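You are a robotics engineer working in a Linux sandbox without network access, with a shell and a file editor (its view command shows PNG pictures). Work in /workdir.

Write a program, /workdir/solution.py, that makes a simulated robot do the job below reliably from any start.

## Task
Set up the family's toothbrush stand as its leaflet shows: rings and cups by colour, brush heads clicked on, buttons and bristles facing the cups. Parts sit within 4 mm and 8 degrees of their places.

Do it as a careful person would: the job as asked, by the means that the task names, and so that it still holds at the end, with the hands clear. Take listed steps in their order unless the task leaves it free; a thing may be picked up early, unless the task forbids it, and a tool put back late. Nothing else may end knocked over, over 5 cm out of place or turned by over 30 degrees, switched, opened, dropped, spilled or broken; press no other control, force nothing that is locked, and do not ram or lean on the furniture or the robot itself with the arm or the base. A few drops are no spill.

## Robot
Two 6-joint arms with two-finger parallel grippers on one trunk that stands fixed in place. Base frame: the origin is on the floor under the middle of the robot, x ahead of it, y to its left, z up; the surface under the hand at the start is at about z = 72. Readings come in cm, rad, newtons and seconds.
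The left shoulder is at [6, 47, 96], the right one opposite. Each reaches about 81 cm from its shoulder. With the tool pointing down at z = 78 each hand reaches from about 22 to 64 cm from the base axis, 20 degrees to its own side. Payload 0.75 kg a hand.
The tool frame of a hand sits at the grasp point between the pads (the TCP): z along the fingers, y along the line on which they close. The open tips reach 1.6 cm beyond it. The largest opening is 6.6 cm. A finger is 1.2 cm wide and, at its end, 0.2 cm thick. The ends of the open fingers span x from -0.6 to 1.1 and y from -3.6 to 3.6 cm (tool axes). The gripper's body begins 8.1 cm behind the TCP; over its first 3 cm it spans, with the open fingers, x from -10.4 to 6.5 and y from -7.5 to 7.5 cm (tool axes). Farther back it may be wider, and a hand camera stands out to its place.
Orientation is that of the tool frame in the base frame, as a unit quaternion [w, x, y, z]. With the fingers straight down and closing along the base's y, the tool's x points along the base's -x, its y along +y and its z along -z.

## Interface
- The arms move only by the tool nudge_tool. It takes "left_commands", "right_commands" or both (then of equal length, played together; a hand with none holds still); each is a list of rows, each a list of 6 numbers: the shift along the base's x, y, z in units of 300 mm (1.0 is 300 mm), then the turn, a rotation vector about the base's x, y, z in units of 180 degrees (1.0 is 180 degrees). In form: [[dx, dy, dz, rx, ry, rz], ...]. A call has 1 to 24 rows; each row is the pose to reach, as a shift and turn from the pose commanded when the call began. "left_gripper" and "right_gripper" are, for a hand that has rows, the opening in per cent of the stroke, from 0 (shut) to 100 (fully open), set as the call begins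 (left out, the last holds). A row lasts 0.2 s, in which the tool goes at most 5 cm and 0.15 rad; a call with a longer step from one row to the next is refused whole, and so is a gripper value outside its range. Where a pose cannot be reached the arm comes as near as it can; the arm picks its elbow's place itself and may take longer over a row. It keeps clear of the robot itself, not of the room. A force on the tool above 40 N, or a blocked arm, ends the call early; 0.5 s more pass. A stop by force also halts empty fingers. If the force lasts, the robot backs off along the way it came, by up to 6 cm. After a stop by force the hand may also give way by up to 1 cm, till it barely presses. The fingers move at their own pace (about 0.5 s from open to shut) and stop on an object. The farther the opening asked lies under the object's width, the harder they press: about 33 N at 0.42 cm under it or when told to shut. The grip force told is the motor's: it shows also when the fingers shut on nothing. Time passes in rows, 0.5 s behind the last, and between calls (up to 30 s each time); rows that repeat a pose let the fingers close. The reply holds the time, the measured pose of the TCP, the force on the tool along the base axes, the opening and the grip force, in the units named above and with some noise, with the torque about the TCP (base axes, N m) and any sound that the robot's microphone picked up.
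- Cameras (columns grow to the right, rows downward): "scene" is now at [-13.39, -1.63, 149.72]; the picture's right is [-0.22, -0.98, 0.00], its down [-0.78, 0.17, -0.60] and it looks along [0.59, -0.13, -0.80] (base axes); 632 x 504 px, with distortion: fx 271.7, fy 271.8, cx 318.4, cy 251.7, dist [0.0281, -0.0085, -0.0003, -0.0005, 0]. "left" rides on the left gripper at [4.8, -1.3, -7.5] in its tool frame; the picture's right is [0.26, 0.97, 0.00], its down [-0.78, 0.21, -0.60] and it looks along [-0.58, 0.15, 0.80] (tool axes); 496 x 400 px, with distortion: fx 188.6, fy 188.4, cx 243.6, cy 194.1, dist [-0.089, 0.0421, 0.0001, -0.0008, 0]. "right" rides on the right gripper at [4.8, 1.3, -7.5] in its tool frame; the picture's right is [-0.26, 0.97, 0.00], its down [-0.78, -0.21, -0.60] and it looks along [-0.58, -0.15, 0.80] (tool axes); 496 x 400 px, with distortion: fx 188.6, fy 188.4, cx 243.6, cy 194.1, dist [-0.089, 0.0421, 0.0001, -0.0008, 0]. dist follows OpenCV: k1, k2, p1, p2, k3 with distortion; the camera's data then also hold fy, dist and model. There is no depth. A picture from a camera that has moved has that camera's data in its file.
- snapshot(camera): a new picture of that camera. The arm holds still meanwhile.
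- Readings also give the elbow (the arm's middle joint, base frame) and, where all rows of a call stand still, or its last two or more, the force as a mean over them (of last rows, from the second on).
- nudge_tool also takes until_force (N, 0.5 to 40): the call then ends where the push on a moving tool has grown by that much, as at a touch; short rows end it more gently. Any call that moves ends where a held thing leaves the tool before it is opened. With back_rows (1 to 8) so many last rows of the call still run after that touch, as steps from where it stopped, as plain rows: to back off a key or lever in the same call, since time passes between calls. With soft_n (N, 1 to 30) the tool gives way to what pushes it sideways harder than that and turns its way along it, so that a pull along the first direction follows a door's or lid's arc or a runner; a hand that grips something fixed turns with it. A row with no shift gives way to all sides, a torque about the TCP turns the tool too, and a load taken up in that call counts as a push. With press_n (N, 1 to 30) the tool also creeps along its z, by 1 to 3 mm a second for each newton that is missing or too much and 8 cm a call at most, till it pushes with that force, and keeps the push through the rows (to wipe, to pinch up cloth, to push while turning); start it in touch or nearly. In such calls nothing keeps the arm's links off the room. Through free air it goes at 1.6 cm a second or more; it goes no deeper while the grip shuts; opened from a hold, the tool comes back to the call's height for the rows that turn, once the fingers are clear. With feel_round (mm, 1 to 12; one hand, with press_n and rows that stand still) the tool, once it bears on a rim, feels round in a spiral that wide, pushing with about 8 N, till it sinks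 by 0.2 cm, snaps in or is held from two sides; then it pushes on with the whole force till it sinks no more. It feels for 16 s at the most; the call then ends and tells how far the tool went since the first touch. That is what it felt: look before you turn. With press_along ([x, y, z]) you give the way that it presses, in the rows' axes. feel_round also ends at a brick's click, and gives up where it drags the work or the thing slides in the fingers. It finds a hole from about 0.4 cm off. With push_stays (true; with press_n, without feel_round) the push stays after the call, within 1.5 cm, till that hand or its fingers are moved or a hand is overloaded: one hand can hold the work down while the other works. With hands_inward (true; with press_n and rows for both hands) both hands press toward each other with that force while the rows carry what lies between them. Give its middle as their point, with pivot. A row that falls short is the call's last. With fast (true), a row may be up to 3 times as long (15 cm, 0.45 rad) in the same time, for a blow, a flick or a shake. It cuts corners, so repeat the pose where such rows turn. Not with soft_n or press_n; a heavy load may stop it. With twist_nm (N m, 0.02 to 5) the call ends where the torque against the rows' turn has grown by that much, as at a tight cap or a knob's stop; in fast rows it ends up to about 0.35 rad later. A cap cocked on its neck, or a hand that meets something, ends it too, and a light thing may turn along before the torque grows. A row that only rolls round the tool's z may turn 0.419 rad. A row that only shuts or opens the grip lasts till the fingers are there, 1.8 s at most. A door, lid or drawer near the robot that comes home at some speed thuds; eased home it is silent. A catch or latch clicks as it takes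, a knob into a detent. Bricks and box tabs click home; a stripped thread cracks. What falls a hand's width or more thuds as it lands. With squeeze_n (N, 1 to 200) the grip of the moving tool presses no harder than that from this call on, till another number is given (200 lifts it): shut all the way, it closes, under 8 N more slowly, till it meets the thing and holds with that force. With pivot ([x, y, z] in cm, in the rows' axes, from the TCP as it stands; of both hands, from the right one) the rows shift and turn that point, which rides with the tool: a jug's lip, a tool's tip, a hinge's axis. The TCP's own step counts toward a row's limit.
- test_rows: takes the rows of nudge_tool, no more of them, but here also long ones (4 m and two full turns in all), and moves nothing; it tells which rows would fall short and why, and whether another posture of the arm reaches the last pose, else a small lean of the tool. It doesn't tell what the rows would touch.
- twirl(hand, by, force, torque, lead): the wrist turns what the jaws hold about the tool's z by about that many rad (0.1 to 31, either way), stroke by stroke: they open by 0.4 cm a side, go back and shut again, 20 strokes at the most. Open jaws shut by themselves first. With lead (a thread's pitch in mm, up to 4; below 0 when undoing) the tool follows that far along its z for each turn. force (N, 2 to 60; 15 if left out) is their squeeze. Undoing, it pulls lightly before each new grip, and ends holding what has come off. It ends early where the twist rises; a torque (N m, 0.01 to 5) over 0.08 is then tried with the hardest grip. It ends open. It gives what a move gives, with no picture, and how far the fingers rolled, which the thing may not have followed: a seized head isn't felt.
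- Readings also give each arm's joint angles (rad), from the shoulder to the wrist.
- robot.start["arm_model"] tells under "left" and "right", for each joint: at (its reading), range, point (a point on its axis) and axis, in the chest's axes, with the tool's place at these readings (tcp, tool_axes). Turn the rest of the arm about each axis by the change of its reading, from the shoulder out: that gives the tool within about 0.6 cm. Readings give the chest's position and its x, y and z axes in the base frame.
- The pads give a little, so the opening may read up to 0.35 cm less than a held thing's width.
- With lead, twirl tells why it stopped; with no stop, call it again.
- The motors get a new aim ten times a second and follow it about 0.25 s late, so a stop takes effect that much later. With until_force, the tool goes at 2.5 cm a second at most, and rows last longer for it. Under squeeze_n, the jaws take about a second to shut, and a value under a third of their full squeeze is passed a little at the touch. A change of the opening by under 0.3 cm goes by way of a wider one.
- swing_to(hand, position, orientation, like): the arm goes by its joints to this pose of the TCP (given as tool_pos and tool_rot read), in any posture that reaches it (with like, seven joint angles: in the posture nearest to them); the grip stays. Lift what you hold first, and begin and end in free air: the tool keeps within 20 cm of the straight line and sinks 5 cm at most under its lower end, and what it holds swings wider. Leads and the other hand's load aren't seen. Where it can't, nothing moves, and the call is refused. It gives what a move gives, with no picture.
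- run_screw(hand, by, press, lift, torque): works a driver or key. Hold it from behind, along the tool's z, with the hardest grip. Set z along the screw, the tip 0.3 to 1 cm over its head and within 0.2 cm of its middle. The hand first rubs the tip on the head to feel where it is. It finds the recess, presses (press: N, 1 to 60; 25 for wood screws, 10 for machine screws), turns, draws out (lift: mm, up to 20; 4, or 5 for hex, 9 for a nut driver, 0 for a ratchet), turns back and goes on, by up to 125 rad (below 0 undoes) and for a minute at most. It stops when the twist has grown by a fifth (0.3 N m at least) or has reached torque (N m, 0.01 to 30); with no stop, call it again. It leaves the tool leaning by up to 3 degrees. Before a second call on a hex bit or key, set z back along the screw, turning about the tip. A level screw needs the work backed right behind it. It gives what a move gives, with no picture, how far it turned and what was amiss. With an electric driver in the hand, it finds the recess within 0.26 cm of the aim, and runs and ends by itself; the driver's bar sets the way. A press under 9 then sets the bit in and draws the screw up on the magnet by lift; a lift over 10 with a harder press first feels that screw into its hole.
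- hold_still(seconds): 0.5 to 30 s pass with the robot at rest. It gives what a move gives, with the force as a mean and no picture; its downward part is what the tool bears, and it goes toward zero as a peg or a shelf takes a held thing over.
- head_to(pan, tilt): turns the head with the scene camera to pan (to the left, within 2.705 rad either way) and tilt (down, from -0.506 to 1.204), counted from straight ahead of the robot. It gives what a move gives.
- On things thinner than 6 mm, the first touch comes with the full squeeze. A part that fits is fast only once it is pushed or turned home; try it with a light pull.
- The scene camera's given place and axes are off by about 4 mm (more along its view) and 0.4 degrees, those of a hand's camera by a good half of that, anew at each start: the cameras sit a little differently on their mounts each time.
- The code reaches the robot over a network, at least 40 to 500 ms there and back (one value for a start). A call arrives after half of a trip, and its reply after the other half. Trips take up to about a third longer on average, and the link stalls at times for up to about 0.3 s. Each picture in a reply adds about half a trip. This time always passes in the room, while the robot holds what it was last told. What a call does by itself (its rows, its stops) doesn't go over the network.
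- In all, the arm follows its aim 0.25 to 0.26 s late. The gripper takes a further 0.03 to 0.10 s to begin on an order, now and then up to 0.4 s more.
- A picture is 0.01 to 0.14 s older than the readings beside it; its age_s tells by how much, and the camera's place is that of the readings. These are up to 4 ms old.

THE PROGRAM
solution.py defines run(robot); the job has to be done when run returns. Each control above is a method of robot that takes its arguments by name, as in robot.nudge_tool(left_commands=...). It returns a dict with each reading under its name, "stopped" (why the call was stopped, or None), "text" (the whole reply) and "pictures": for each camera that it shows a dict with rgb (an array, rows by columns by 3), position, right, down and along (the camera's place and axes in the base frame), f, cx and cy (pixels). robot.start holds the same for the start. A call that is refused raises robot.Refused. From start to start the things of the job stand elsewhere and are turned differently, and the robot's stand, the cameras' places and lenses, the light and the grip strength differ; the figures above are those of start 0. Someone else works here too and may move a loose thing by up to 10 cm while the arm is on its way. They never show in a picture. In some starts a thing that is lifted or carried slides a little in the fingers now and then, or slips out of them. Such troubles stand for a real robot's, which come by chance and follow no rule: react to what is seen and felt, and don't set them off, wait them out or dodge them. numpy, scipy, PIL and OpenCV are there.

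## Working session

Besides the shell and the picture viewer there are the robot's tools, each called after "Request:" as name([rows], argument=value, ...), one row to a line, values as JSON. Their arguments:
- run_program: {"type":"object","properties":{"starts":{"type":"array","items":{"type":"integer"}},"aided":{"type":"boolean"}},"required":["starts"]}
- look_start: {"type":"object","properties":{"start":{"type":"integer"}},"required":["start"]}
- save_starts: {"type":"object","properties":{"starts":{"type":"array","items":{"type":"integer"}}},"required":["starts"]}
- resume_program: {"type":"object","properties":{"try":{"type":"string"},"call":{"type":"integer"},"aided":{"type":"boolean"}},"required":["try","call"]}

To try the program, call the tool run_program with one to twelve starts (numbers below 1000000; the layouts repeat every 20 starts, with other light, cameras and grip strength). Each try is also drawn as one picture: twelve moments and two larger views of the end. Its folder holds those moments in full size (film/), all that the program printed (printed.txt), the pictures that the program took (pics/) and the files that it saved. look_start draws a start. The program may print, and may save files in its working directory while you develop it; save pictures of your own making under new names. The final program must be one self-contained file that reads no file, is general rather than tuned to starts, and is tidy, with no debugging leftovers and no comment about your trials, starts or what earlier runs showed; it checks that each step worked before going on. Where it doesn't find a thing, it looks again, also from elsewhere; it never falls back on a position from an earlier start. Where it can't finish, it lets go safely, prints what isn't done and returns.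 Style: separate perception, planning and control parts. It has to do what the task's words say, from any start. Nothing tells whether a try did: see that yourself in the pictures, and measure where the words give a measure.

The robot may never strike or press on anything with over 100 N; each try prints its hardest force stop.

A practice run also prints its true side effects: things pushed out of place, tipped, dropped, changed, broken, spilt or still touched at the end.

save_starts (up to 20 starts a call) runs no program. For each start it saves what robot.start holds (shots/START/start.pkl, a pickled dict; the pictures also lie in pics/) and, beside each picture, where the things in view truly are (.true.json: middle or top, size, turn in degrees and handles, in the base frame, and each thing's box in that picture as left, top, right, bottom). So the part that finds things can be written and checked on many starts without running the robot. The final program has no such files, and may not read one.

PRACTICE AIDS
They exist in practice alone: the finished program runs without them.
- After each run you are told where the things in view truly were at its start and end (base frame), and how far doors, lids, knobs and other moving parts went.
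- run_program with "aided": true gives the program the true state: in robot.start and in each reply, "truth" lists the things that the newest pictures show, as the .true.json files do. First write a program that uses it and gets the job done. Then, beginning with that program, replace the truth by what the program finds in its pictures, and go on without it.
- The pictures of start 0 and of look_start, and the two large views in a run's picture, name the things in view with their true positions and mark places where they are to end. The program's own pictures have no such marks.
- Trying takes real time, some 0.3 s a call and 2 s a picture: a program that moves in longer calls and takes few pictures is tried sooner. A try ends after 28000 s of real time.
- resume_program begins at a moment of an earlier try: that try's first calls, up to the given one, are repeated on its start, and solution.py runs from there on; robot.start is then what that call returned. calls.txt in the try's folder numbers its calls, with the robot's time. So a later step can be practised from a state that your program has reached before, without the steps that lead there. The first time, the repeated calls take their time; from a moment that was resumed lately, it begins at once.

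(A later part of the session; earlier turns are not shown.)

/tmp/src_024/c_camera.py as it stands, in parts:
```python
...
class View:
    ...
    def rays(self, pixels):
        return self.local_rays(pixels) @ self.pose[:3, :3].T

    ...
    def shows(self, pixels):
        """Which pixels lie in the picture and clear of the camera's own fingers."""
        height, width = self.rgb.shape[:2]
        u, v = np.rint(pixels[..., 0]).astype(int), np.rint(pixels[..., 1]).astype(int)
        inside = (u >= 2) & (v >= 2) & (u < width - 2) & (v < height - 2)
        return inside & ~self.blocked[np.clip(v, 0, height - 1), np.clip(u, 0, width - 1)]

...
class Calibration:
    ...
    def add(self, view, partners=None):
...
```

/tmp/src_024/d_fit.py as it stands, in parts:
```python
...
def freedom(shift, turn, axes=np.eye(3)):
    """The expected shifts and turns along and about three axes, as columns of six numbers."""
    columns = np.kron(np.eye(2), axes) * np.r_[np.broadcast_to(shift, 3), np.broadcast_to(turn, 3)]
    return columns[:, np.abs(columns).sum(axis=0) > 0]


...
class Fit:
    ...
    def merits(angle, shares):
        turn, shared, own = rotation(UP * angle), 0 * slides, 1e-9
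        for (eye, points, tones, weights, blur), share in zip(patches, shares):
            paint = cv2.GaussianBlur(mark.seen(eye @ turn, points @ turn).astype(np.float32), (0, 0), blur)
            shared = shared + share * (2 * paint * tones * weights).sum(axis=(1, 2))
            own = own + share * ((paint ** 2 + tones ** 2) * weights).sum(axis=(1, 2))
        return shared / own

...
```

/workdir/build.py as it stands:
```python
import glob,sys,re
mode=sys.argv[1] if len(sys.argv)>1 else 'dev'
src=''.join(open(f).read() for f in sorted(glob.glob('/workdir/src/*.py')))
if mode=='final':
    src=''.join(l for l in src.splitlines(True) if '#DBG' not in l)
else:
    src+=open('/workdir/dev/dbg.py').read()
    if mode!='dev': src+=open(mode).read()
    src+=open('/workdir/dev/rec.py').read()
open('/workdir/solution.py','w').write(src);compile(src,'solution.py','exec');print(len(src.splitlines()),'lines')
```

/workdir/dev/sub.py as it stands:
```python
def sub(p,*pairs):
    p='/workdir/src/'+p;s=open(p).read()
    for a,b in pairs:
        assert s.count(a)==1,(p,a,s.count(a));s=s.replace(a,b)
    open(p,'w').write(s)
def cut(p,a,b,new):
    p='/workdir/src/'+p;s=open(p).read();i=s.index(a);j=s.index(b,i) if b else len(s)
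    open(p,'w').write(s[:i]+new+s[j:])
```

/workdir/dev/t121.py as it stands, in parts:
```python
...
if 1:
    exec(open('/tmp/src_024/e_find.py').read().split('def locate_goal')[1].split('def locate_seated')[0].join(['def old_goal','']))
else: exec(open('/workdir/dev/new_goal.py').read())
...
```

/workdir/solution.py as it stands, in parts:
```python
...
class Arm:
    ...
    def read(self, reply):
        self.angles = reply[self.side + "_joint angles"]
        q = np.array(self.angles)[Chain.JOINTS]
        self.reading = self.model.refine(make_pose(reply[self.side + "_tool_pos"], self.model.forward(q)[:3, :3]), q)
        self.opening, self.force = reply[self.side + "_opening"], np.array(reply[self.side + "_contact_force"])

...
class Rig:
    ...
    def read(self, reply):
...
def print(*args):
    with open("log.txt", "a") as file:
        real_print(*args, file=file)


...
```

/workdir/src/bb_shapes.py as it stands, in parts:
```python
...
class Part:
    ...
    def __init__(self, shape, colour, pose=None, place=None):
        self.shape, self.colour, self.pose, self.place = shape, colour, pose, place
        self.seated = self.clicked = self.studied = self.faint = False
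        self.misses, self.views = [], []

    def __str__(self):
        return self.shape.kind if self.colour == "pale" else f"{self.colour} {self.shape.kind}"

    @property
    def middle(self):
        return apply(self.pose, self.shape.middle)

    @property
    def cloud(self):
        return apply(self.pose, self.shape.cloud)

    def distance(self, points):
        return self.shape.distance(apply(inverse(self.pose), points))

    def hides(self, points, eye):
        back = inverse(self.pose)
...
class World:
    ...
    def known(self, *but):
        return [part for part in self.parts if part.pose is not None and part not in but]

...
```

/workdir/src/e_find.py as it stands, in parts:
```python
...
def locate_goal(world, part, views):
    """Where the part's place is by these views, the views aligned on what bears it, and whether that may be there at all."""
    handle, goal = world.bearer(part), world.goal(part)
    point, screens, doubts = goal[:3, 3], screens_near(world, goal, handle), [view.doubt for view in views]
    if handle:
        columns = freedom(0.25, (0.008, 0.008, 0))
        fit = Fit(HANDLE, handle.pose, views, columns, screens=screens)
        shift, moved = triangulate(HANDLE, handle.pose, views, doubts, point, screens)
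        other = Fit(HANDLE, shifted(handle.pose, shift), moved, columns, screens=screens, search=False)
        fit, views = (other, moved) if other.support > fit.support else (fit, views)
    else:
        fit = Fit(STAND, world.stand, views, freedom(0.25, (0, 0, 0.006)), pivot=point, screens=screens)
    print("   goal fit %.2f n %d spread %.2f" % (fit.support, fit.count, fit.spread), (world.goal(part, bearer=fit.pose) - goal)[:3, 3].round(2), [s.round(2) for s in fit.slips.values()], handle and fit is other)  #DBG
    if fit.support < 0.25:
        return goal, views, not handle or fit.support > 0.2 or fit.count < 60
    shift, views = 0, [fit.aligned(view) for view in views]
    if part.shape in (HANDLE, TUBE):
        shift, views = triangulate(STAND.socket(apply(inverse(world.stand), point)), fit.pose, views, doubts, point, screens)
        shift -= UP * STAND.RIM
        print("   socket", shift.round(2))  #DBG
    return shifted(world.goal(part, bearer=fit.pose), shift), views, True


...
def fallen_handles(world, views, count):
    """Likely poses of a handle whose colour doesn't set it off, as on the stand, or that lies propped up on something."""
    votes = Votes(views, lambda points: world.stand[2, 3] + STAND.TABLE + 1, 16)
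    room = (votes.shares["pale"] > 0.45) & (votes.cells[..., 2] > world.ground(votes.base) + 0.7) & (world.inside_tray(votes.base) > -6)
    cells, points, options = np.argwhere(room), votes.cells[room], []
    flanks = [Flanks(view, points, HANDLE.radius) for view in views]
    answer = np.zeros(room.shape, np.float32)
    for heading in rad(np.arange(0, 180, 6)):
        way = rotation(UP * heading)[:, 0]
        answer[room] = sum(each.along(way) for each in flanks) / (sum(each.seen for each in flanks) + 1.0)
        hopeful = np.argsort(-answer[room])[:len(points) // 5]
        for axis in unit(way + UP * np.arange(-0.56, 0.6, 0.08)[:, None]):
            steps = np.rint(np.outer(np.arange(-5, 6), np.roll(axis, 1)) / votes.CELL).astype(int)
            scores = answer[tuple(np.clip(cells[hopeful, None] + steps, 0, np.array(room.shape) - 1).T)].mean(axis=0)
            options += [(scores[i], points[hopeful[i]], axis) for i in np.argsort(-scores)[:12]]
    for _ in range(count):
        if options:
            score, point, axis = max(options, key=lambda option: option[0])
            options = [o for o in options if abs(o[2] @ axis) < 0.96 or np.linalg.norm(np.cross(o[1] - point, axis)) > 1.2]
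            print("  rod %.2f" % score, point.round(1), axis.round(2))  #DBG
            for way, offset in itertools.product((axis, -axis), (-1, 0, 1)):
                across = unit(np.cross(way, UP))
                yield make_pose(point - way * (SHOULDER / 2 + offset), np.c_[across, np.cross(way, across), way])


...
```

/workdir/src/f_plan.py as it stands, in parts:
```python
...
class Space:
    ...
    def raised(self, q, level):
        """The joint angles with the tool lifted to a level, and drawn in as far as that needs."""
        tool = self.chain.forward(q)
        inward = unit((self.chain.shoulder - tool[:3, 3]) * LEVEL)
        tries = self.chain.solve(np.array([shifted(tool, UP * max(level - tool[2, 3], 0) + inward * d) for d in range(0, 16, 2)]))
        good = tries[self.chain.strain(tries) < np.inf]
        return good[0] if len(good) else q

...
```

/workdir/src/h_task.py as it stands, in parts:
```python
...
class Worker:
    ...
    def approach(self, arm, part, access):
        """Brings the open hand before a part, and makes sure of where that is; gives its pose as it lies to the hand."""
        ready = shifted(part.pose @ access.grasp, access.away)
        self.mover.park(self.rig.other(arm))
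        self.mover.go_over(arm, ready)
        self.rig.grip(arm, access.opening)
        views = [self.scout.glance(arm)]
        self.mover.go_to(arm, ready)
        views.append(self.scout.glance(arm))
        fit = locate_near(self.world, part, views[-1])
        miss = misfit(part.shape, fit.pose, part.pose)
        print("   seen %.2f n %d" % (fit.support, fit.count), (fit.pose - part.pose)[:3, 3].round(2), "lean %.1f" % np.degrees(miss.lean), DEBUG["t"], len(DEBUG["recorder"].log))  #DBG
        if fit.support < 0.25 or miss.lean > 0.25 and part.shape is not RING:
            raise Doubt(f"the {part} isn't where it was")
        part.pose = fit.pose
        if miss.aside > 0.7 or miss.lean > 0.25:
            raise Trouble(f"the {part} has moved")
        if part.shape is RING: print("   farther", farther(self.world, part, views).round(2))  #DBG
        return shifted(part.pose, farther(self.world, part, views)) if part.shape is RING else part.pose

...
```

```bash
cd /workdir; sed -n 222,262p src/bb_shapes.py; cat src/c_camera.py; sed -n 186,202p src/d_fit.py
```

```text
    @classmethod
    def fingers(cls, opening, more=()):
        return [(np.array(piece) + [0, opening / 2, 0]) * [1, side, 1] for piece in cls.FINGER + list(more) for side in (-1, 1)]

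    @classmethod
    @cache
    def pieces(cls, opening):
        pieces = cls.fingers(opening, [cls.PAD]) + [np.array(list(itertools.product(*box))) for box in cls.BODY]
        planes = [np.unique(ConvexHull(piece).equations.round(4), axis=0) for piece in pieces]
        return np.vstack(planes), np.cumsum([0] + [len(p) for p in planes[:-1]]), np.vstack(pieces)

    def heights(self, points):
        return apply(self.back, points) @ self.planes[:, :3].T + self.planes[:, 3]

    def distance(self, points):
        return np.maximum.reduceat(self.heights(points), self.firsts, axis=1).min(axis=1)

    def hides(self, points, eye):
        a, b = self.heights(points) - 0.08, self.heights(eye[None]) - 0.08
        cut = a / (a - b + 1e-9)
        enter = np.maximum.reduceat(np.where(a > 0, np.where(b > 0, 2, cut), 0), self.firsts, axis=1)
        leave = np.minimum.reduceat(np.where((b > 0) & (a <= 0), cut, 1), self.firsts, axis=1)
        return (enter < leave).any(axis=1)


class Balls:
    """Something bulky, such as an arm, as balls (x, y, z, radius)."""

    def __init__(self, balls):
        self.centres, self.radii = balls[:, :3], balls[:, 3]

    def hides(self, points, eye):
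        way, offsets = points - eye, self.centres - eye
        share = np.clip(way @ offsets.T / (way ** 2).sum(axis=1)[:, None], 0, 1)
        return (np.linalg.norm(share[..., None] * way[:, None] - offsets, axis=-1) < self.radii).any(axis=1)


# ======================================================================================
# What is known of the table
# ======================================================================================



# ======================================================================================
# Perception: cameras and their calibration
# ======================================================================================

TINTS = ("unseen",) + COLOURS + ("orange", "wood", "pale", "mat", "other")


def sample(image, pixels, method=cv2.INTER_LINEAR):
    grid = np.asarray(pixels, np.float32)
    flat = grid.reshape(-1, 2)
    padded = np.zeros((len(flat) // 512 + 1, 512, 2), np.float32)
    padded.reshape(-1, 2)[:len(flat)] = flat
    values = cv2.remap(image, padded, None, method, borderMode=cv2.BORDER_REPLICATE)
    return values.reshape(padded.size // 2, -1)[:len(flat)].reshape(grid.shape[:-1] + image.shape[2:])


def given_pose(picture):
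    axes = np.array([picture["right"], picture["down"], picture["along"]], float).T
    return make_pose(picture["position"], Rotation.from_matrix(axes).as_matrix())


class Eye:
    """A camera and the errors of its given pose: its seat and, on an arm, the joints' zeros and the base's place."""

    def __init__(self, picture, model=None, tool=None):
        self.model, self.gain = model, np.ones(3)
        self.mount = inverse(tool) @ given_pose(picture) if model else None
        self.spread = np.repeat([0.15, 0.004, 0.04, 0.04, 0.4] if model else [0.4, 0.007], 3)
        self.correct(np.zeros(len(self.spread)))

    def correct(self, errors):
        self.errors, self.zeros = errors, errors[6:12]
        self.chain = self.model.corrected(self.zeros, errors[12:]) if self.model else None
        self.seat = self.mount @ twist(errors[:6]) if self.model else None


class View:
    """One picture, with its lens model and its corrected pose."""

    def __init__(self, picture, eye, joints=None, opening=None):
        self.rgb = np.ascontiguousarray(picture["rgb"], np.uint8)
        self.eye, self.opening, self.given = eye, opening, given_pose(picture)
        self.focal = picture["f"]
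        self.matrix = np.array([[picture["f"], 0, picture["cx"]],
                                [0, picture.get("fy", picture["f"]), picture["cy"]], [0, 0, 1.0]])
        self.distortion = np.array(picture.get("dist", np.zeros(5)), float)
        self.joints = eye.model.refine(self.given @ inverse(eye.mount), joints) if eye.model else None
        self.features, self.screens = None, []
        self.doubt = 0.03 if eye.chain else 0.15
        self.update()

    def update(self):
        eye = self.eye
        if eye.chain:
            self.tool = eye.chain.forward(self.joints + eye.zeros)
            self.pose = self.tool @ eye.seat
        else:
            self.pose = self.given @ twist(eye.errors)
        self.position = self.pose[:3, 3]

    def moved(self, shift, doubt):
        view = copy.copy(self)
        view.pose, view.position, view.doubt = shifted(self.pose, shift), self.position + shift, doubt
        return view

    def sensitivity(self):
        """How the camera shifts and turns with each of its eye's errors."""
        seat = np.kron(np.eye(2), self.pose[:3, :3])
        if not self.eye.chain:
            return seat
        return np.hstack([seat, self.eye.chain.jacobian(self.joints + self.eye.zeros, self.position), np.eye(6, 3)])

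    def project(self, points):
        """Pixels of points; those behind or far beside the camera land outside the picture."""
        local = (np.asarray(points) - self.position) @ self.pose[:3, :3]
        depth = np.maximum(local[..., 2], 1e-3)
        x, y = np.clip(local[..., 0] / depth, -3, 3), np.clip(local[..., 1] / depth, -3, 3)
        k1, k2, p1, p2, k3 = self.distortion
        r2 = x * x + y * y
        near = np.minimum(r2, 3.5)
        gain = 1 + near * (k1 + near * (k2 + near * k3))
        u = x * gain + 2 * p1 * x * y + p2 * (r2 + 2 * x * x)
        v = y * gain + p1 * (r2 + 2 * y * y) + 2 * p2 * x * y
        return np.stack([self.matrix[0, 0] * u + self.matrix[0, 2], self.matrix[1, 1] * v + self.matrix[1, 2]], -1)

    def local_rays(self, pixels):
        pixels = np.asarray(pixels, float).reshape(-1, 1, 2)
        flat = cv2.undistortPointsIter(pixels, self.matrix, self.distortion, None, None, (3, 25, 1e-8))
        return unit(np.c_[flat.reshape(-1, 2), np.ones(len(pixels))])

    def rays(self, pixels):
        return self.local_rays(pixels) @ self.pose[:3, :3].T

    def on_level(self, pixels, z):
        rays = self.rays(pixels)
        return self.position + rays * ((z - self.position[2]) / np.minimum(rays[:, 2:], -1e-3))

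    def shows(self, pixels):
        """Which pixels lie in the picture and clear of the camera's own fingers."""
        height, width = self.rgb.shape[:2]
        u, v = np.rint(pixels[..., 0]).astype(int), np.rint(pixels[..., 1]).astype(int)
        inside = (u >= 2) & (v >= 2) & (u < width - 2) & (v < height - 2)
        return inside & ~self.blocked[np.clip(v, 0, height - 1), np.clip(u, 0, width - 1)]

    def sees(self, points, screens=()):
        seen = self.shows(self.project(points))
        for screen in self.screens + list(screens):
            if seen.any():
                seen[seen] = ~screen.hides(points[seen], self.position)
        return seen

    def colours_at(self, points):
        return sample(self.rgb, self.project(points)) * self.eye.gain

    @cached_property
    def tints(self):
        """For each pixel, its index in TINTS."""
        smooth = cv2.GaussianBlur(self.rgb * self.eye.gain.astype(np.float32), (0, 0), 0.6)
        hue, saturation, value = cv2.split(cv2.cvtColor(smooth / 255, cv2.COLOR_RGB2HSV))
        warm = smooth[..., 0] > 0.95 * smooth[..., 2]
        rules = {"unseen": self.blocked | (value < 0.13),
                 "blue": (hue > 195) & (hue < 240) & (saturation > 0.26),
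                 "pink": ((hue > 305) | (hue < 10)) & (saturation > 0.2),
                 "green": (hue > 90) & (hue < 170) & (saturation > 0.22),
                 "yellow": (hue < 68) & ((hue > 39) & (saturation > 0.4) | (hue > 34) & (saturation > 0.72)),
                 "orange": (hue < 32) & (saturation > 0.62),
                 "wood": (hue > 18) & (hue < 50) & (saturation > np.where(value > 0.72, 0.17, 0.27)),
                 "pale": (saturation < 0.27) & (value > 0.36) & (warm | (value > 0.66)),
                 "mat": (saturation < 0.18) & (value > 0.28) & ~warm,
                 "other": np.ones_like(warm)}
        tints = np.select([rules[name] for name in TINTS], range(len(TINTS))).astype(np.uint8)
        tints[[0, -1]] = tints[:, [0, -1]] = 0
        return tints

    def tints_at(self, points):
        return sample(self.tints, self.project(points), cv2.INTER_NEAREST)

    @cached_property
    def blocked(self):
        mask = np.zeros(self.rgb.shape[:2], np.uint8)
        if self.eye.chain:
            for corners in Hand.fingers(self.opening):
                wires = [np.linspace(a, b, 8) for a, b in itertools.combinations(corners, 2)]
                local = apply(inverse(self.eye.seat), np.vstack(wires))
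                local = local[local[:, 2] > 0.3 * np.linalg.norm(local, axis=1)]
                if len(local) > 2:
                    hull = cv2.convexHull((local[:, :2] / local[:, 2:]).astype(np.float32))[:, 0]
                    rim = np.linspace(hull, np.roll(hull, -1, axis=0), 6, axis=1).reshape(-1, 2)
                    pixels = self.project(apply(self.pose, np.c_[rim, np.ones(len(rim))]))
                    cv2.fillPoly(mask, [np.rint(pixels).astype(np.int32)], 1)
        return cv2.dilate(mask, np.ones((5, 5))) > 0

    @cached_property
    def scharr(self):
        smooth = cv2.GaussianBlur(self.rgb.astype(np.float32), (0, 0), 0.5)
        return [cv2.Scharr(smooth, cv2.CV_32F, dx, 1 - dx).astype(np.int16) for dx in (1, 0)]

    def gradients_at(self, pixels):
        return [sample(image, pixels, cv2.INTER_CUBIC) / np.float32(32) for image in self.scharr]


class Calibration:
    """Finds the eyes' errors from features that several pictures share."""

    def __init__(self, eyes):
        self.eyes = list(eyes)
        self.views, self.pairs = [], []
        self.sift = cv2.SIFT_create(nfeatures=900, contrastThreshold=0.012)

    def add(self, view, partners=None):
        gray = cv2.cvtColor(view.rgb, cv2.COLOR_RGB2GRAY)
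        mask = cv2.erode((~view.blocked).astype(np.uint8), np.ones((9, 9))) if view.eye.chain else None
        keys, words = self.sift.detectAndCompute(gray, mask)
        if words is None or len(keys) < 10:
            return
        rays = view.local_rays(np.array([k.pt for k in keys]) - 0.25)
        noise = np.maximum(1.0, np.array([k.size for k in keys]) / 4) * 0.3 / view.focal * np.sqrt(rays[:, 2] ** 3)
        view.features = rays, np.sqrt(words / words.sum(axis=1, keepdims=True)), noise
        alike = sorted(self.views, key=lambda v: -v.pose[:3, 2] @ view.pose[:3, 2]
                       + np.linalg.norm(v.position - view.position) / 60)
        for other in alike[:partners]:
            if np.linalg.norm(other.position - view.position) > 2.5:
                self.match(view, other)
        self.views.append(view)

    def match(self, a, b):
        likeness = a.features[1] @ b.features[1].T
        rows, best = np.arange(len(likeness)), likeness.argmax(axis=1)
        mutual = likeness.argmax(axis=0)[best] == rows
        first = 1.0001 - likeness[rows, best]
        likeness[rows, best] = 0
        good = mutual & (first < 0.6 * (1.0001 - likeness.max(axis=1)))
        i, j = rows[good], best[good]
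        if len(i) >= 12:
            self.pairs.append((a, b, a.features[0][i], b.features[0][j], np.hypot(a.features[2][i], b.features[2][j])))

    def solve(self, slack=60.0):
        """Makes matched rays meet; slack is the first tolerance, in units of the features' noise."""
        ends = np.cumsum([len(e.errors) for e in self.eyes])
        part = {e: slice(end - len(e.errors), end) for e, end in zip(self.eyes, ends)}
        prior = np.concatenate([e.spread for e in self.eyes]) ** -2.0
        for step in range(int(np.log(slack) / np.log(1.3)) + 6):
            scale = max(1.5, slack / 1.3 ** step)
            errors = np.concatenate([e.errors for e in self.eyes])
            hessian, gradient, agreeing = np.diag(prior), prior * errors, dict.fromkeys(self.eyes, 0)
            moves = {v: v.sensitivity() for v in self.views}
            for a, b, rays_a, rays_b, noise in self.pairs:
                ra, rb, base = rays_a @ a.pose[:3, :3].T, rays_b @ b.pose[:3, :3].T, b.position - a.position
                normal_a, normal_b, cross = np.cross(base, ra), np.cross(rb, base), np.cross(ra, rb)
                norm = np.sqrt((normal_a ** 2 + normal_b ** 2).sum(axis=1) / 2 + 0.01 * base @ base) * noise
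                miss = cross @ base / norm
                rows = np.zeros((len(miss), len(errors)))
                along = cross - np.outer(cross @ base, base) / (base @ base)
                rows[:, part[a.eye]] += np.c_[-along, np.cross(ra, normal_b)] @ moves[a]
                rows[:, part[b.eye]] += np.c_[along, np.cross(rb, normal_a)] @ moves[b]
                rows /= norm[:, None]
                weight = 0.3 / (1 + (miss / scale) ** 2) ** 2 / max(1.0, scale / 4) ** 2
                hessian += rows.T @ (rows * weight[:, None])
                gradient += rows.T @ (miss * weight)
                for eye in {a.eye, b.eye}:
                    agreeing[eye] += int((np.abs(miss) < 2).sum())
            errors -= np.linalg.solve(hessian, gradient)
            for eye in self.eyes:
                eye.correct(errors[part[eye]].copy())
            for view in self.views:
                view.update()
        return agreeing
            weights, tones = (np.array([np.roll(x, -k, axis=0) for k in rolls]) for x in (seen * (step / (pixel + 0.05)) ** 2, tone))
            patches.append((eye, points, tones, weights, 0.6 * pixel / step))

    def merits(angle, shares):
        turn, shared, own = rotation(UP * angle), 0 * slides, 1e-9
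        for (eye, points, tones, weights, blur), share in zip(patches, shares):
            paint = cv2.GaussianBlur(mark.seen(eye @ turn, points @ turn).astype(np.float32), (0, 0), blur)
            shared = shared + share * (2 * paint * tones * weights).sum(axis=(1, 2))
            own = own + share * ((paint ** 2 + tones ** 2) * weights).sum(axis=(1, 2))
        return shared / own

    coarse = max(np.arange(-reach, reach + 0.01, rad(10)), key=lambda angle: merits(angle, np.ones(len(patches))).max())
    facing = [np.exp(-(wrap(np.arctan2(eye[1], eye[0]) - coarse) / rad(30)) ** 2) + 0.02 for eye, *_ in patches]
    angles = coarse + rad(np.arange(-16, 17, 2))
    best = max(np.transpose([merits(angle, facing) for angle in angles]), key=np.max)
    weights = np.maximum(best - best.max() + 0.02, 0)
    return pose @ upright((0, 0, 0), angles @ weights / weights.sum()), best.max()
```

```bash
cd /workdir; export OMP_NUM_THREADS=1 OPENBLAS_NUM_THREADS=1; python3 build.py final; cat > dev/lint.py <<'E'
import ast,re,builtins,symtable,collections
src=open('/workdir/solution.py').read();tree=ast.parse(src)
words=collections.Counter(re.findall(r'[A-Za-z_]\w*',src))
loads=collections.Counter()
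for n in ast.walk(tree):
    if isinstance(n,ast.Name) and isinstance(n.ctx,ast.Load):loads[n.id]+=1
    if isinstance(n,ast.Attribute) and isinstance(n.ctx,ast.Load):loads[n.attr]+=1
for n in ast.walk(tree):
    if isinstance(n,(ast.FunctionDef,ast.ClassDef)) and not loads[n.name] and not n.name.startswith('__'):print('unused def',n.name)
    if isinstance(n,ast.Attribute) and isinstance(n.ctx,ast.Store) and not loads[n.attr]:print('unused attr',n.attr,n.lineno)
    if isinstance(n,ast.Name) and isinstance(n.ctx,ast.Store) and not loads[n.id] and n.id!='_':print('unused name',n.id,n.lineno)
    if isinstance(n,(ast.Import,ast.ImportFrom)):
        for a in n.names:
            if not loads[a.asname or a.name]:print('unused import',a.name)
    if isinstance(n,ast.FunctionDef):
        L={x.id for x in ast.walk(n) if isinstance(x,ast.Name) and isinstance(x.ctx,ast.Load)}
        for a in n.args.args:
            if a.arg not in L and a.arg not in('self','cls'):print('unused arg',n.name,a.arg)
        for x in ast.walk(n):
            if isinstance(x,ast.Name) and isinstance(x.ctx,ast.Store) and x.id not in L and x.id!='_':print('unused local',n.name,x.id)
top=symtable.symtable(src,'s','exec');G={s.get_name() for s in top.get_symbols() if s.is_assigned() or s.is_imported() or s.is_namespace()}|set(dir(builtins))
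def walk(t):
    for s in t.get_symbols():
        if s.is_global() and s.is_referenced() and s.get_name() not in G:print('UNDEFINED',t.get_name(),s.get_name())
    for c in t.get_children():walk(c)
walk(top)
print('longest',max(map(len,src.split('\n'))),'lines >140:',sum(len(l)>140 for l in src.split('\n')))
E
python3 dev/lint.py; grep -n "open(\|DEBUG\|truth\|print(" solution.py; grep -n "\.spread\|covariance\|\.rays(\|\.merits\|\.hessian\|\.traces\|\.slips" solution.py
```

```text
2597 lines
unused local fallen_handles score
unused arg find_fallen votes
unused def run
unused arg edges eye
unused arg hides eye
unused def on_level
UNDEFINED top self
UNDEFINED top points
UNDEFINED top margin
UNDEFINED top x
UNDEFINED top inside
longest 151 lines >140: 4
2499:            print(f"Setback: {mishap}.")
2595:        print(f"Not done: the {shape.kind}" + ("." if shape is TUBE else f" of the {COLOURS[place]} place."))
2597:        print("The stand is set up.")
599:        self.spread = np.repeat([0.15, 0.004, 0.04, 0.04, 0.4] if model else [0.4, 0.007], 3)
600:        self.correct(np.zeros(len(self.spread)))
666:        rays = self.rays(pixels)
772:        prior = np.concatenate([e.spread for e in self.eyes]) ** -2.0
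872:        self.pose, self.support, self.count, self.slips, self.mark = pose, 0.0, 0, {}, 0.0
873:        self.covariance = columns @ columns.T
878:            self.traces = [t for t in traces if t.count >= 6]
879:            if not self.traces:
880:                self.pose, self.support, self.count, self.slips = pose, 0.0, 0, {}
885:        self.covariance = columns @ np.linalg.inv(self.hessian) @ columns.T
889:        return np.sqrt(np.linalg.eigvalsh(self.covariance[:3, :3])[-1])
897:        return view.moved(-self.slips[view], 0.02) if view in self.slips else view
903:        scale = np.median(np.concatenate([np.linalg.norm(t.rows, axis=1) for t in self.traces]))
904:        sway = np.sqrt(np.mean(np.vstack([t.rows for t in self.traces]) ** 2, axis=0))
910:            merit = sum(t.score(t.table(width), trials) for t in self.traces) / sum(t.count for t in self.traces)
917:        step, slips = np.zeros(len(value)), [np.zeros(4) for _ in self.traces]
919:            hessian, gradient, parts, self.merits = np.eye(len(value)), -value.copy(), [], []
920:            for trace, slip in zip(self.traces, slips):
922:                self.merits.append(weight)
932:        self.hessian, self.count = hessian, sum(t.count for t in self.traces)
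933:        self.support = float(np.concatenate(self.merits).mean())
934:        self.slips = {t.view: slip[:3] * t.view.doubt for t, slip in zip(self.traces, slips)}
```

```bash
cd /workdir; export OMP_NUM_THREADS=1 OPENBLAS_NUM_THREADS=1; head -6 src/bb_shapes.py; awk 'length>136{print FILENAME": "length": "$0}' solution.py
python3 - <<'E'
exec(open('/workdir/dev/sub.py').read())
cut('c_camera.py','    def rays(self, pixels):','    def shows(','')
sub('c_camera.py',("def add(self, view, partners=None):","def add(self, view):"),
('''        alike = sorted(self.views, key=lambda v: -v.pose[:3, 2] @ view.pose[:3, 2]
                       + np.linalg.norm(v.position - view.position) / 60)
        for other in alike[:partners]:
''','''        for other in self.views:
'''),
("hessian, gradient, agreeing = np.diag(prior), prior * errors, dict.fromkeys(self.eyes, 0)","hessian, gradient = np.diag(prior), prior * errors"),
('''                for eye in {a.eye, b.eye}:
                    agreeing[eye] += int((np.abs(miss) < 2).sum())
''',''),("        return agreeing\n",""))
sub('d_fit.py',("        self.covariance = columns @ columns.T\n",""),("        self.covariance = columns @ np.linalg.inv(self.hessian) @ columns.T\n",""),
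('''    @property
    def spread(self):
        return np.sqrt(np.linalg.eigvalsh(self.covariance[:3, :3])[-1])

''',''),("self.hessian, self.count = hessian, sum(t.count for t in self.traces)","self.count = sum(t.count for t in self.traces)"),
("hessian, gradient, parts, self.merits = ","hessian, gradient, parts, merits = "),("self.merits.append","merits.append"),("np.concatenate(self.merits)","np.concatenate(merits)"))
sub('e_find.py',(' n %d spread %.2f" % (fit.support, fit.count, fit.spread)',' n %d" % (fit.support, fit.count)'),
("            score, point, axis = max(options","            _, point, axis = max(options"),('''            print("  rod %.2f" % score, point.round(1), axis.round(2))  #DBG\n''',''))
sub('h_task.py',(' n %d spread %.2f" % (fit.support, fit.count, fit.spread)',' n %d" % (fit.support, fit.count)'))
E
grep -n "on_level\|\.rays(" dev/rec.py dev/dbg.py dev/lib.py dev/t30.py dev/t98.py | head
```

```text
# ======================================================================================
# The shapes of the parts and of the gripper
# ======================================================================================

solution.py: 141:                 [(0.2, 1.04, y, 6.55, 0.15) for y in (-0.3, 0, 0.3)] + [(0.2, 1.04, y, z, 0.15) for y in (-0.15, 0.15) for z in (5.85, 7.25)]
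solution.py: 141:         balls = [(0.3, side * (self.opening / 2 + y), z, r) for side in (-1, 1) for y, z, r in ((0.3, 0, 1.6), (1, -3, 2.3), (1.5, -6.5, 3))]
solution.py: 151:         balls = np.array(balls + [(0, y, -10, 4.3) for y in (-5, 0, 5)] + [(4.6, 0, -9, 3.9), (-6, 0, -12, 4.5), (-10, 0, -12, 4.5), (0, 0, -15, 4.5)])
solution.py: 140:         return freedom((doubt, doubt, 0.06 if level else 0.5 * doubt), np.array([1, 1, 0]) * (0.01 if level else 0.4 * doubt), pose[:3, :3])
solution.py: 141:                 first, last = (self.raised(q + chance.normal(size=6) * chance.choice([0, 0.1]), chance.choice(levels)) for q in (start, end))
solution.py: 139:         cost = 0.1 * np.linalg.norm(grid - toward, axis=1) + 0.04 * np.linalg.norm(grid - self.part.middle, axis=1) - np.minimum(free, 4.5)
solution.py: 138:     loose = [p for p in world.known() if p.shape is shape and not p.seated and (p.place == place or p.colour == "pale" and not p.clicked)]
```

```bash
cd /workdir; export OMP_NUM_THREADS=1 OPENBLAS_NUM_THREADS=1
python3 - <<'E'
exec(open('/workdir/dev/sub.py').read())
sub('bb_shapes.py',('''                [(0.2, 1.04, y, 6.55, 0.15) for y in (-0.3, 0, 0.3)] + [(0.2, 1.04, y, z, 0.15) for y in (-0.15, 0.15) for z in (5.85, 7.25)]
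''','''                [(0.2, 1.04, y, 6.55, 0.15) for y in (-0.3, 0, 0.3)]
                + [(0.2, 1.04, y, z, 0.15) for y in (-0.15, 0.15) for z in (5.85, 7.25)]
'''),
('''        balls = [(0.3, side * (self.opening / 2 + y), z, r) for side in (-1, 1) for y, z, r in ((0.3, 0, 1.6), (1, -3, 2.3), (1.5, -6.5, 3))]
        balls = np.array(balls + [(0, y, -10, 4.3) for y in (-5, 0, 5)] + [(4.6, 0, -9, 3.9), (-6, 0, -12, 4.5), (-10, 0, -12, 4.5), (0, 0, -15, 4.5)])
''','''        finger = (0.3, 0, 1.6), (1, -3, 2.3), (1.5, -6.5, 3)
        body = [(0, y, -10, 4.3) for y in (-5, 0, 5)] + [(4.6, 0, -9, 3.9), (-6, 0, -12, 4.5), (-10, 0, -12, 4.5), (0, 0, -15, 4.5)]
        balls = np.array([(0.3, side * (self.opening / 2 + y), z, r) for side in (-1, 1) for y, z, r in finger] + body)
'''))
sub('e_find.py',('''        return freedom((doubt, doubt, 0.06 if level else 0.5 * doubt), np.array([1, 1, 0]) * (0.01 if level else 0.4 * doubt), pose[:3, :3])
''','''        rise, lean = (0.06, 0.01) if level else (0.5 * doubt, 0.4 * doubt)
        return freedom((doubt, doubt, rise), (lean, lean, 0), pose[:3, :3])
'''))
sub('f_plan.py',('''                first, last = (self.raised(q + chance.normal(size=6) * chance.choice([0, 0.1]), chance.choice(levels)) for q in (start, end))
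''','''                first, last = (self.raised(q + chance.normal(size=6) * chance.choice([0, 0.1]), chance.choice(levels))
                               for q in (start, end))
'''),
('''        cost = 0.1 * np.linalg.norm(grid - toward, axis=1) + 0.04 * np.linalg.norm(grid - self.part.middle, axis=1) - np.minimum(free, 4.5)
''','''        cost = cdist(grid, [toward, self.part.middle]) @ [0.1, 0.04] - np.minimum(free, 4.5)
'''),
('''    loose = [p for p in world.known() if p.shape is shape and not p.seated and (p.place == place or p.colour == "pale" and not p.clicked)]
''','''    loose = [part for part in world.known() if part.shape is shape and not part.seated
             and (part.place == place or part.colour == "pale" and not part.clicked)]
'''))
E
python3 build.py final; python3 dev/lint.py | grep -v "UNDEFINED top"; grep -n "def tape\|def replay\|def load" -A 12 dev/lib.py | head -50; cat dev/rec.py
```

```text
2584 lines
unused arg find_fallen votes
unused def run
unused arg edges eye
unused arg hides eye
longest 136 lines >140: 0
80:def load(path):
81-    if glob.glob(path+'/tape.*'):
82-        L=[]
83-        for f in sorted(glob.glob(path+'/tape.*')):
84-            f=open(f,'rb')
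85-            while f.peek(1):L.append(pickle.load(f))
86-    else:L=pickle.loads(b''.join(open(f,'rb').read() for f in sorted(glob.glob(path+'/log.pkl*'))))
87-    for name,args,r in L:
88-        if isinstance(r,dict) and 'pictures' in r:
89-            r['pictures']={k:Lazy(p) for k,p in r['pictures'].items()}
90-    return L
91-class Lazy(dict):
92-    def __getitem__(s,k):
--
146:def replay(path,k=0):
147-    """log, arms with the calibration of dump k, world of dump k"""
148-    L=load(path);st=L[0][2];arms={s:Arm(s,st) for s in SIDES};head=Eye(st['pictures']['scene'])
149-    D=pickle.load(open(path+'/dumps.pkl','rb'));d=D[k]
150-    for eye,(e,g) in zip([arms['left'].eye,arms['right'].eye,head],d['eyes']):eye.correct(e);eye.gain=g
151-    w=World();w.stand,w.tray,w.tray_size,w.clutter=d['stand'],d['tray'],d['tray_size'],d['clutter']
152-    for p,(pose,place,seated) in zip(w.parts,d['parts']):p.pose,p.place,p.seated=pose,place,seated
153-    for a,b in zip(arms.values(),d['bias']):a.bias=b
154-    return L,arms,head,w
155-def at(L,arms,i):
156-    while not isinstance(L[i][2],dict) or 'left_joint angles' not in L[i][2]: i-=1
157-    for a in arms.values():a.read(L[i][2])
158-def view_at(L,arms,head,i):


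class Tape:
    def __init__(self):
        self.count = self.size = 0

    def __len__(self):
        return self.count

    def append(self, record):
        import pickle
        data = pickle.dumps(record)
        with open("tape.%02d" % (self.size // 30000000), "ab") as file:
            file.write(data)
        self.count, self.size = self.count + 1, self.size + len(data)


class Recorder:
    def __init__(self, robot):
        self.robot, self.start, self.Refused, self.log = robot, robot.start, robot.Refused, Tape()
        self.log.append(("start", {}, self.strip(robot.start)))

    def strip(self, reply):
        return {k: ({c: {**p, "rgb": cv2.imencode(".png", p["rgb"], [cv2.IMWRITE_PNG_COMPRESSION, 1])[1]} for c, p in v.items()} if k == "pictures" else v) for k, v in reply.items()}

    def __getattr__(self, name):
        def call(**args):
            try:
                reply = getattr(self.robot, name)(**args)
            except self.Refused as error:
                self.log.append((name, args, str(error)))
                raise
            self.log.append((name, args, self.strip(reply)))
            return reply
        return call


real_run = run


def run(robot):
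    import traceback
    recorder = Recorder(robot)
    DEBUG["recorder"] = recorder
    try:
        real_run(recorder)
    except Exception:
        print(traceback.format_exc())
```

```bash
cd /workdir; ls; wc -l solution.py src/*.py
```

```text
build.py
dev
mont.py
pics
runs
shots
solution.py
src
start0
tab.py
  2584 solution.py
    17 src/a_head.py
   177 src/b_geometry.py
   377 src/bb_shapes.py
   217 src/c_camera.py
   196 src/d_fit.py
   401 src/e_find.py
   472 src/f_plan.py
   219 src/g_control.py
   541 src/h_task.py
  5201 total
```

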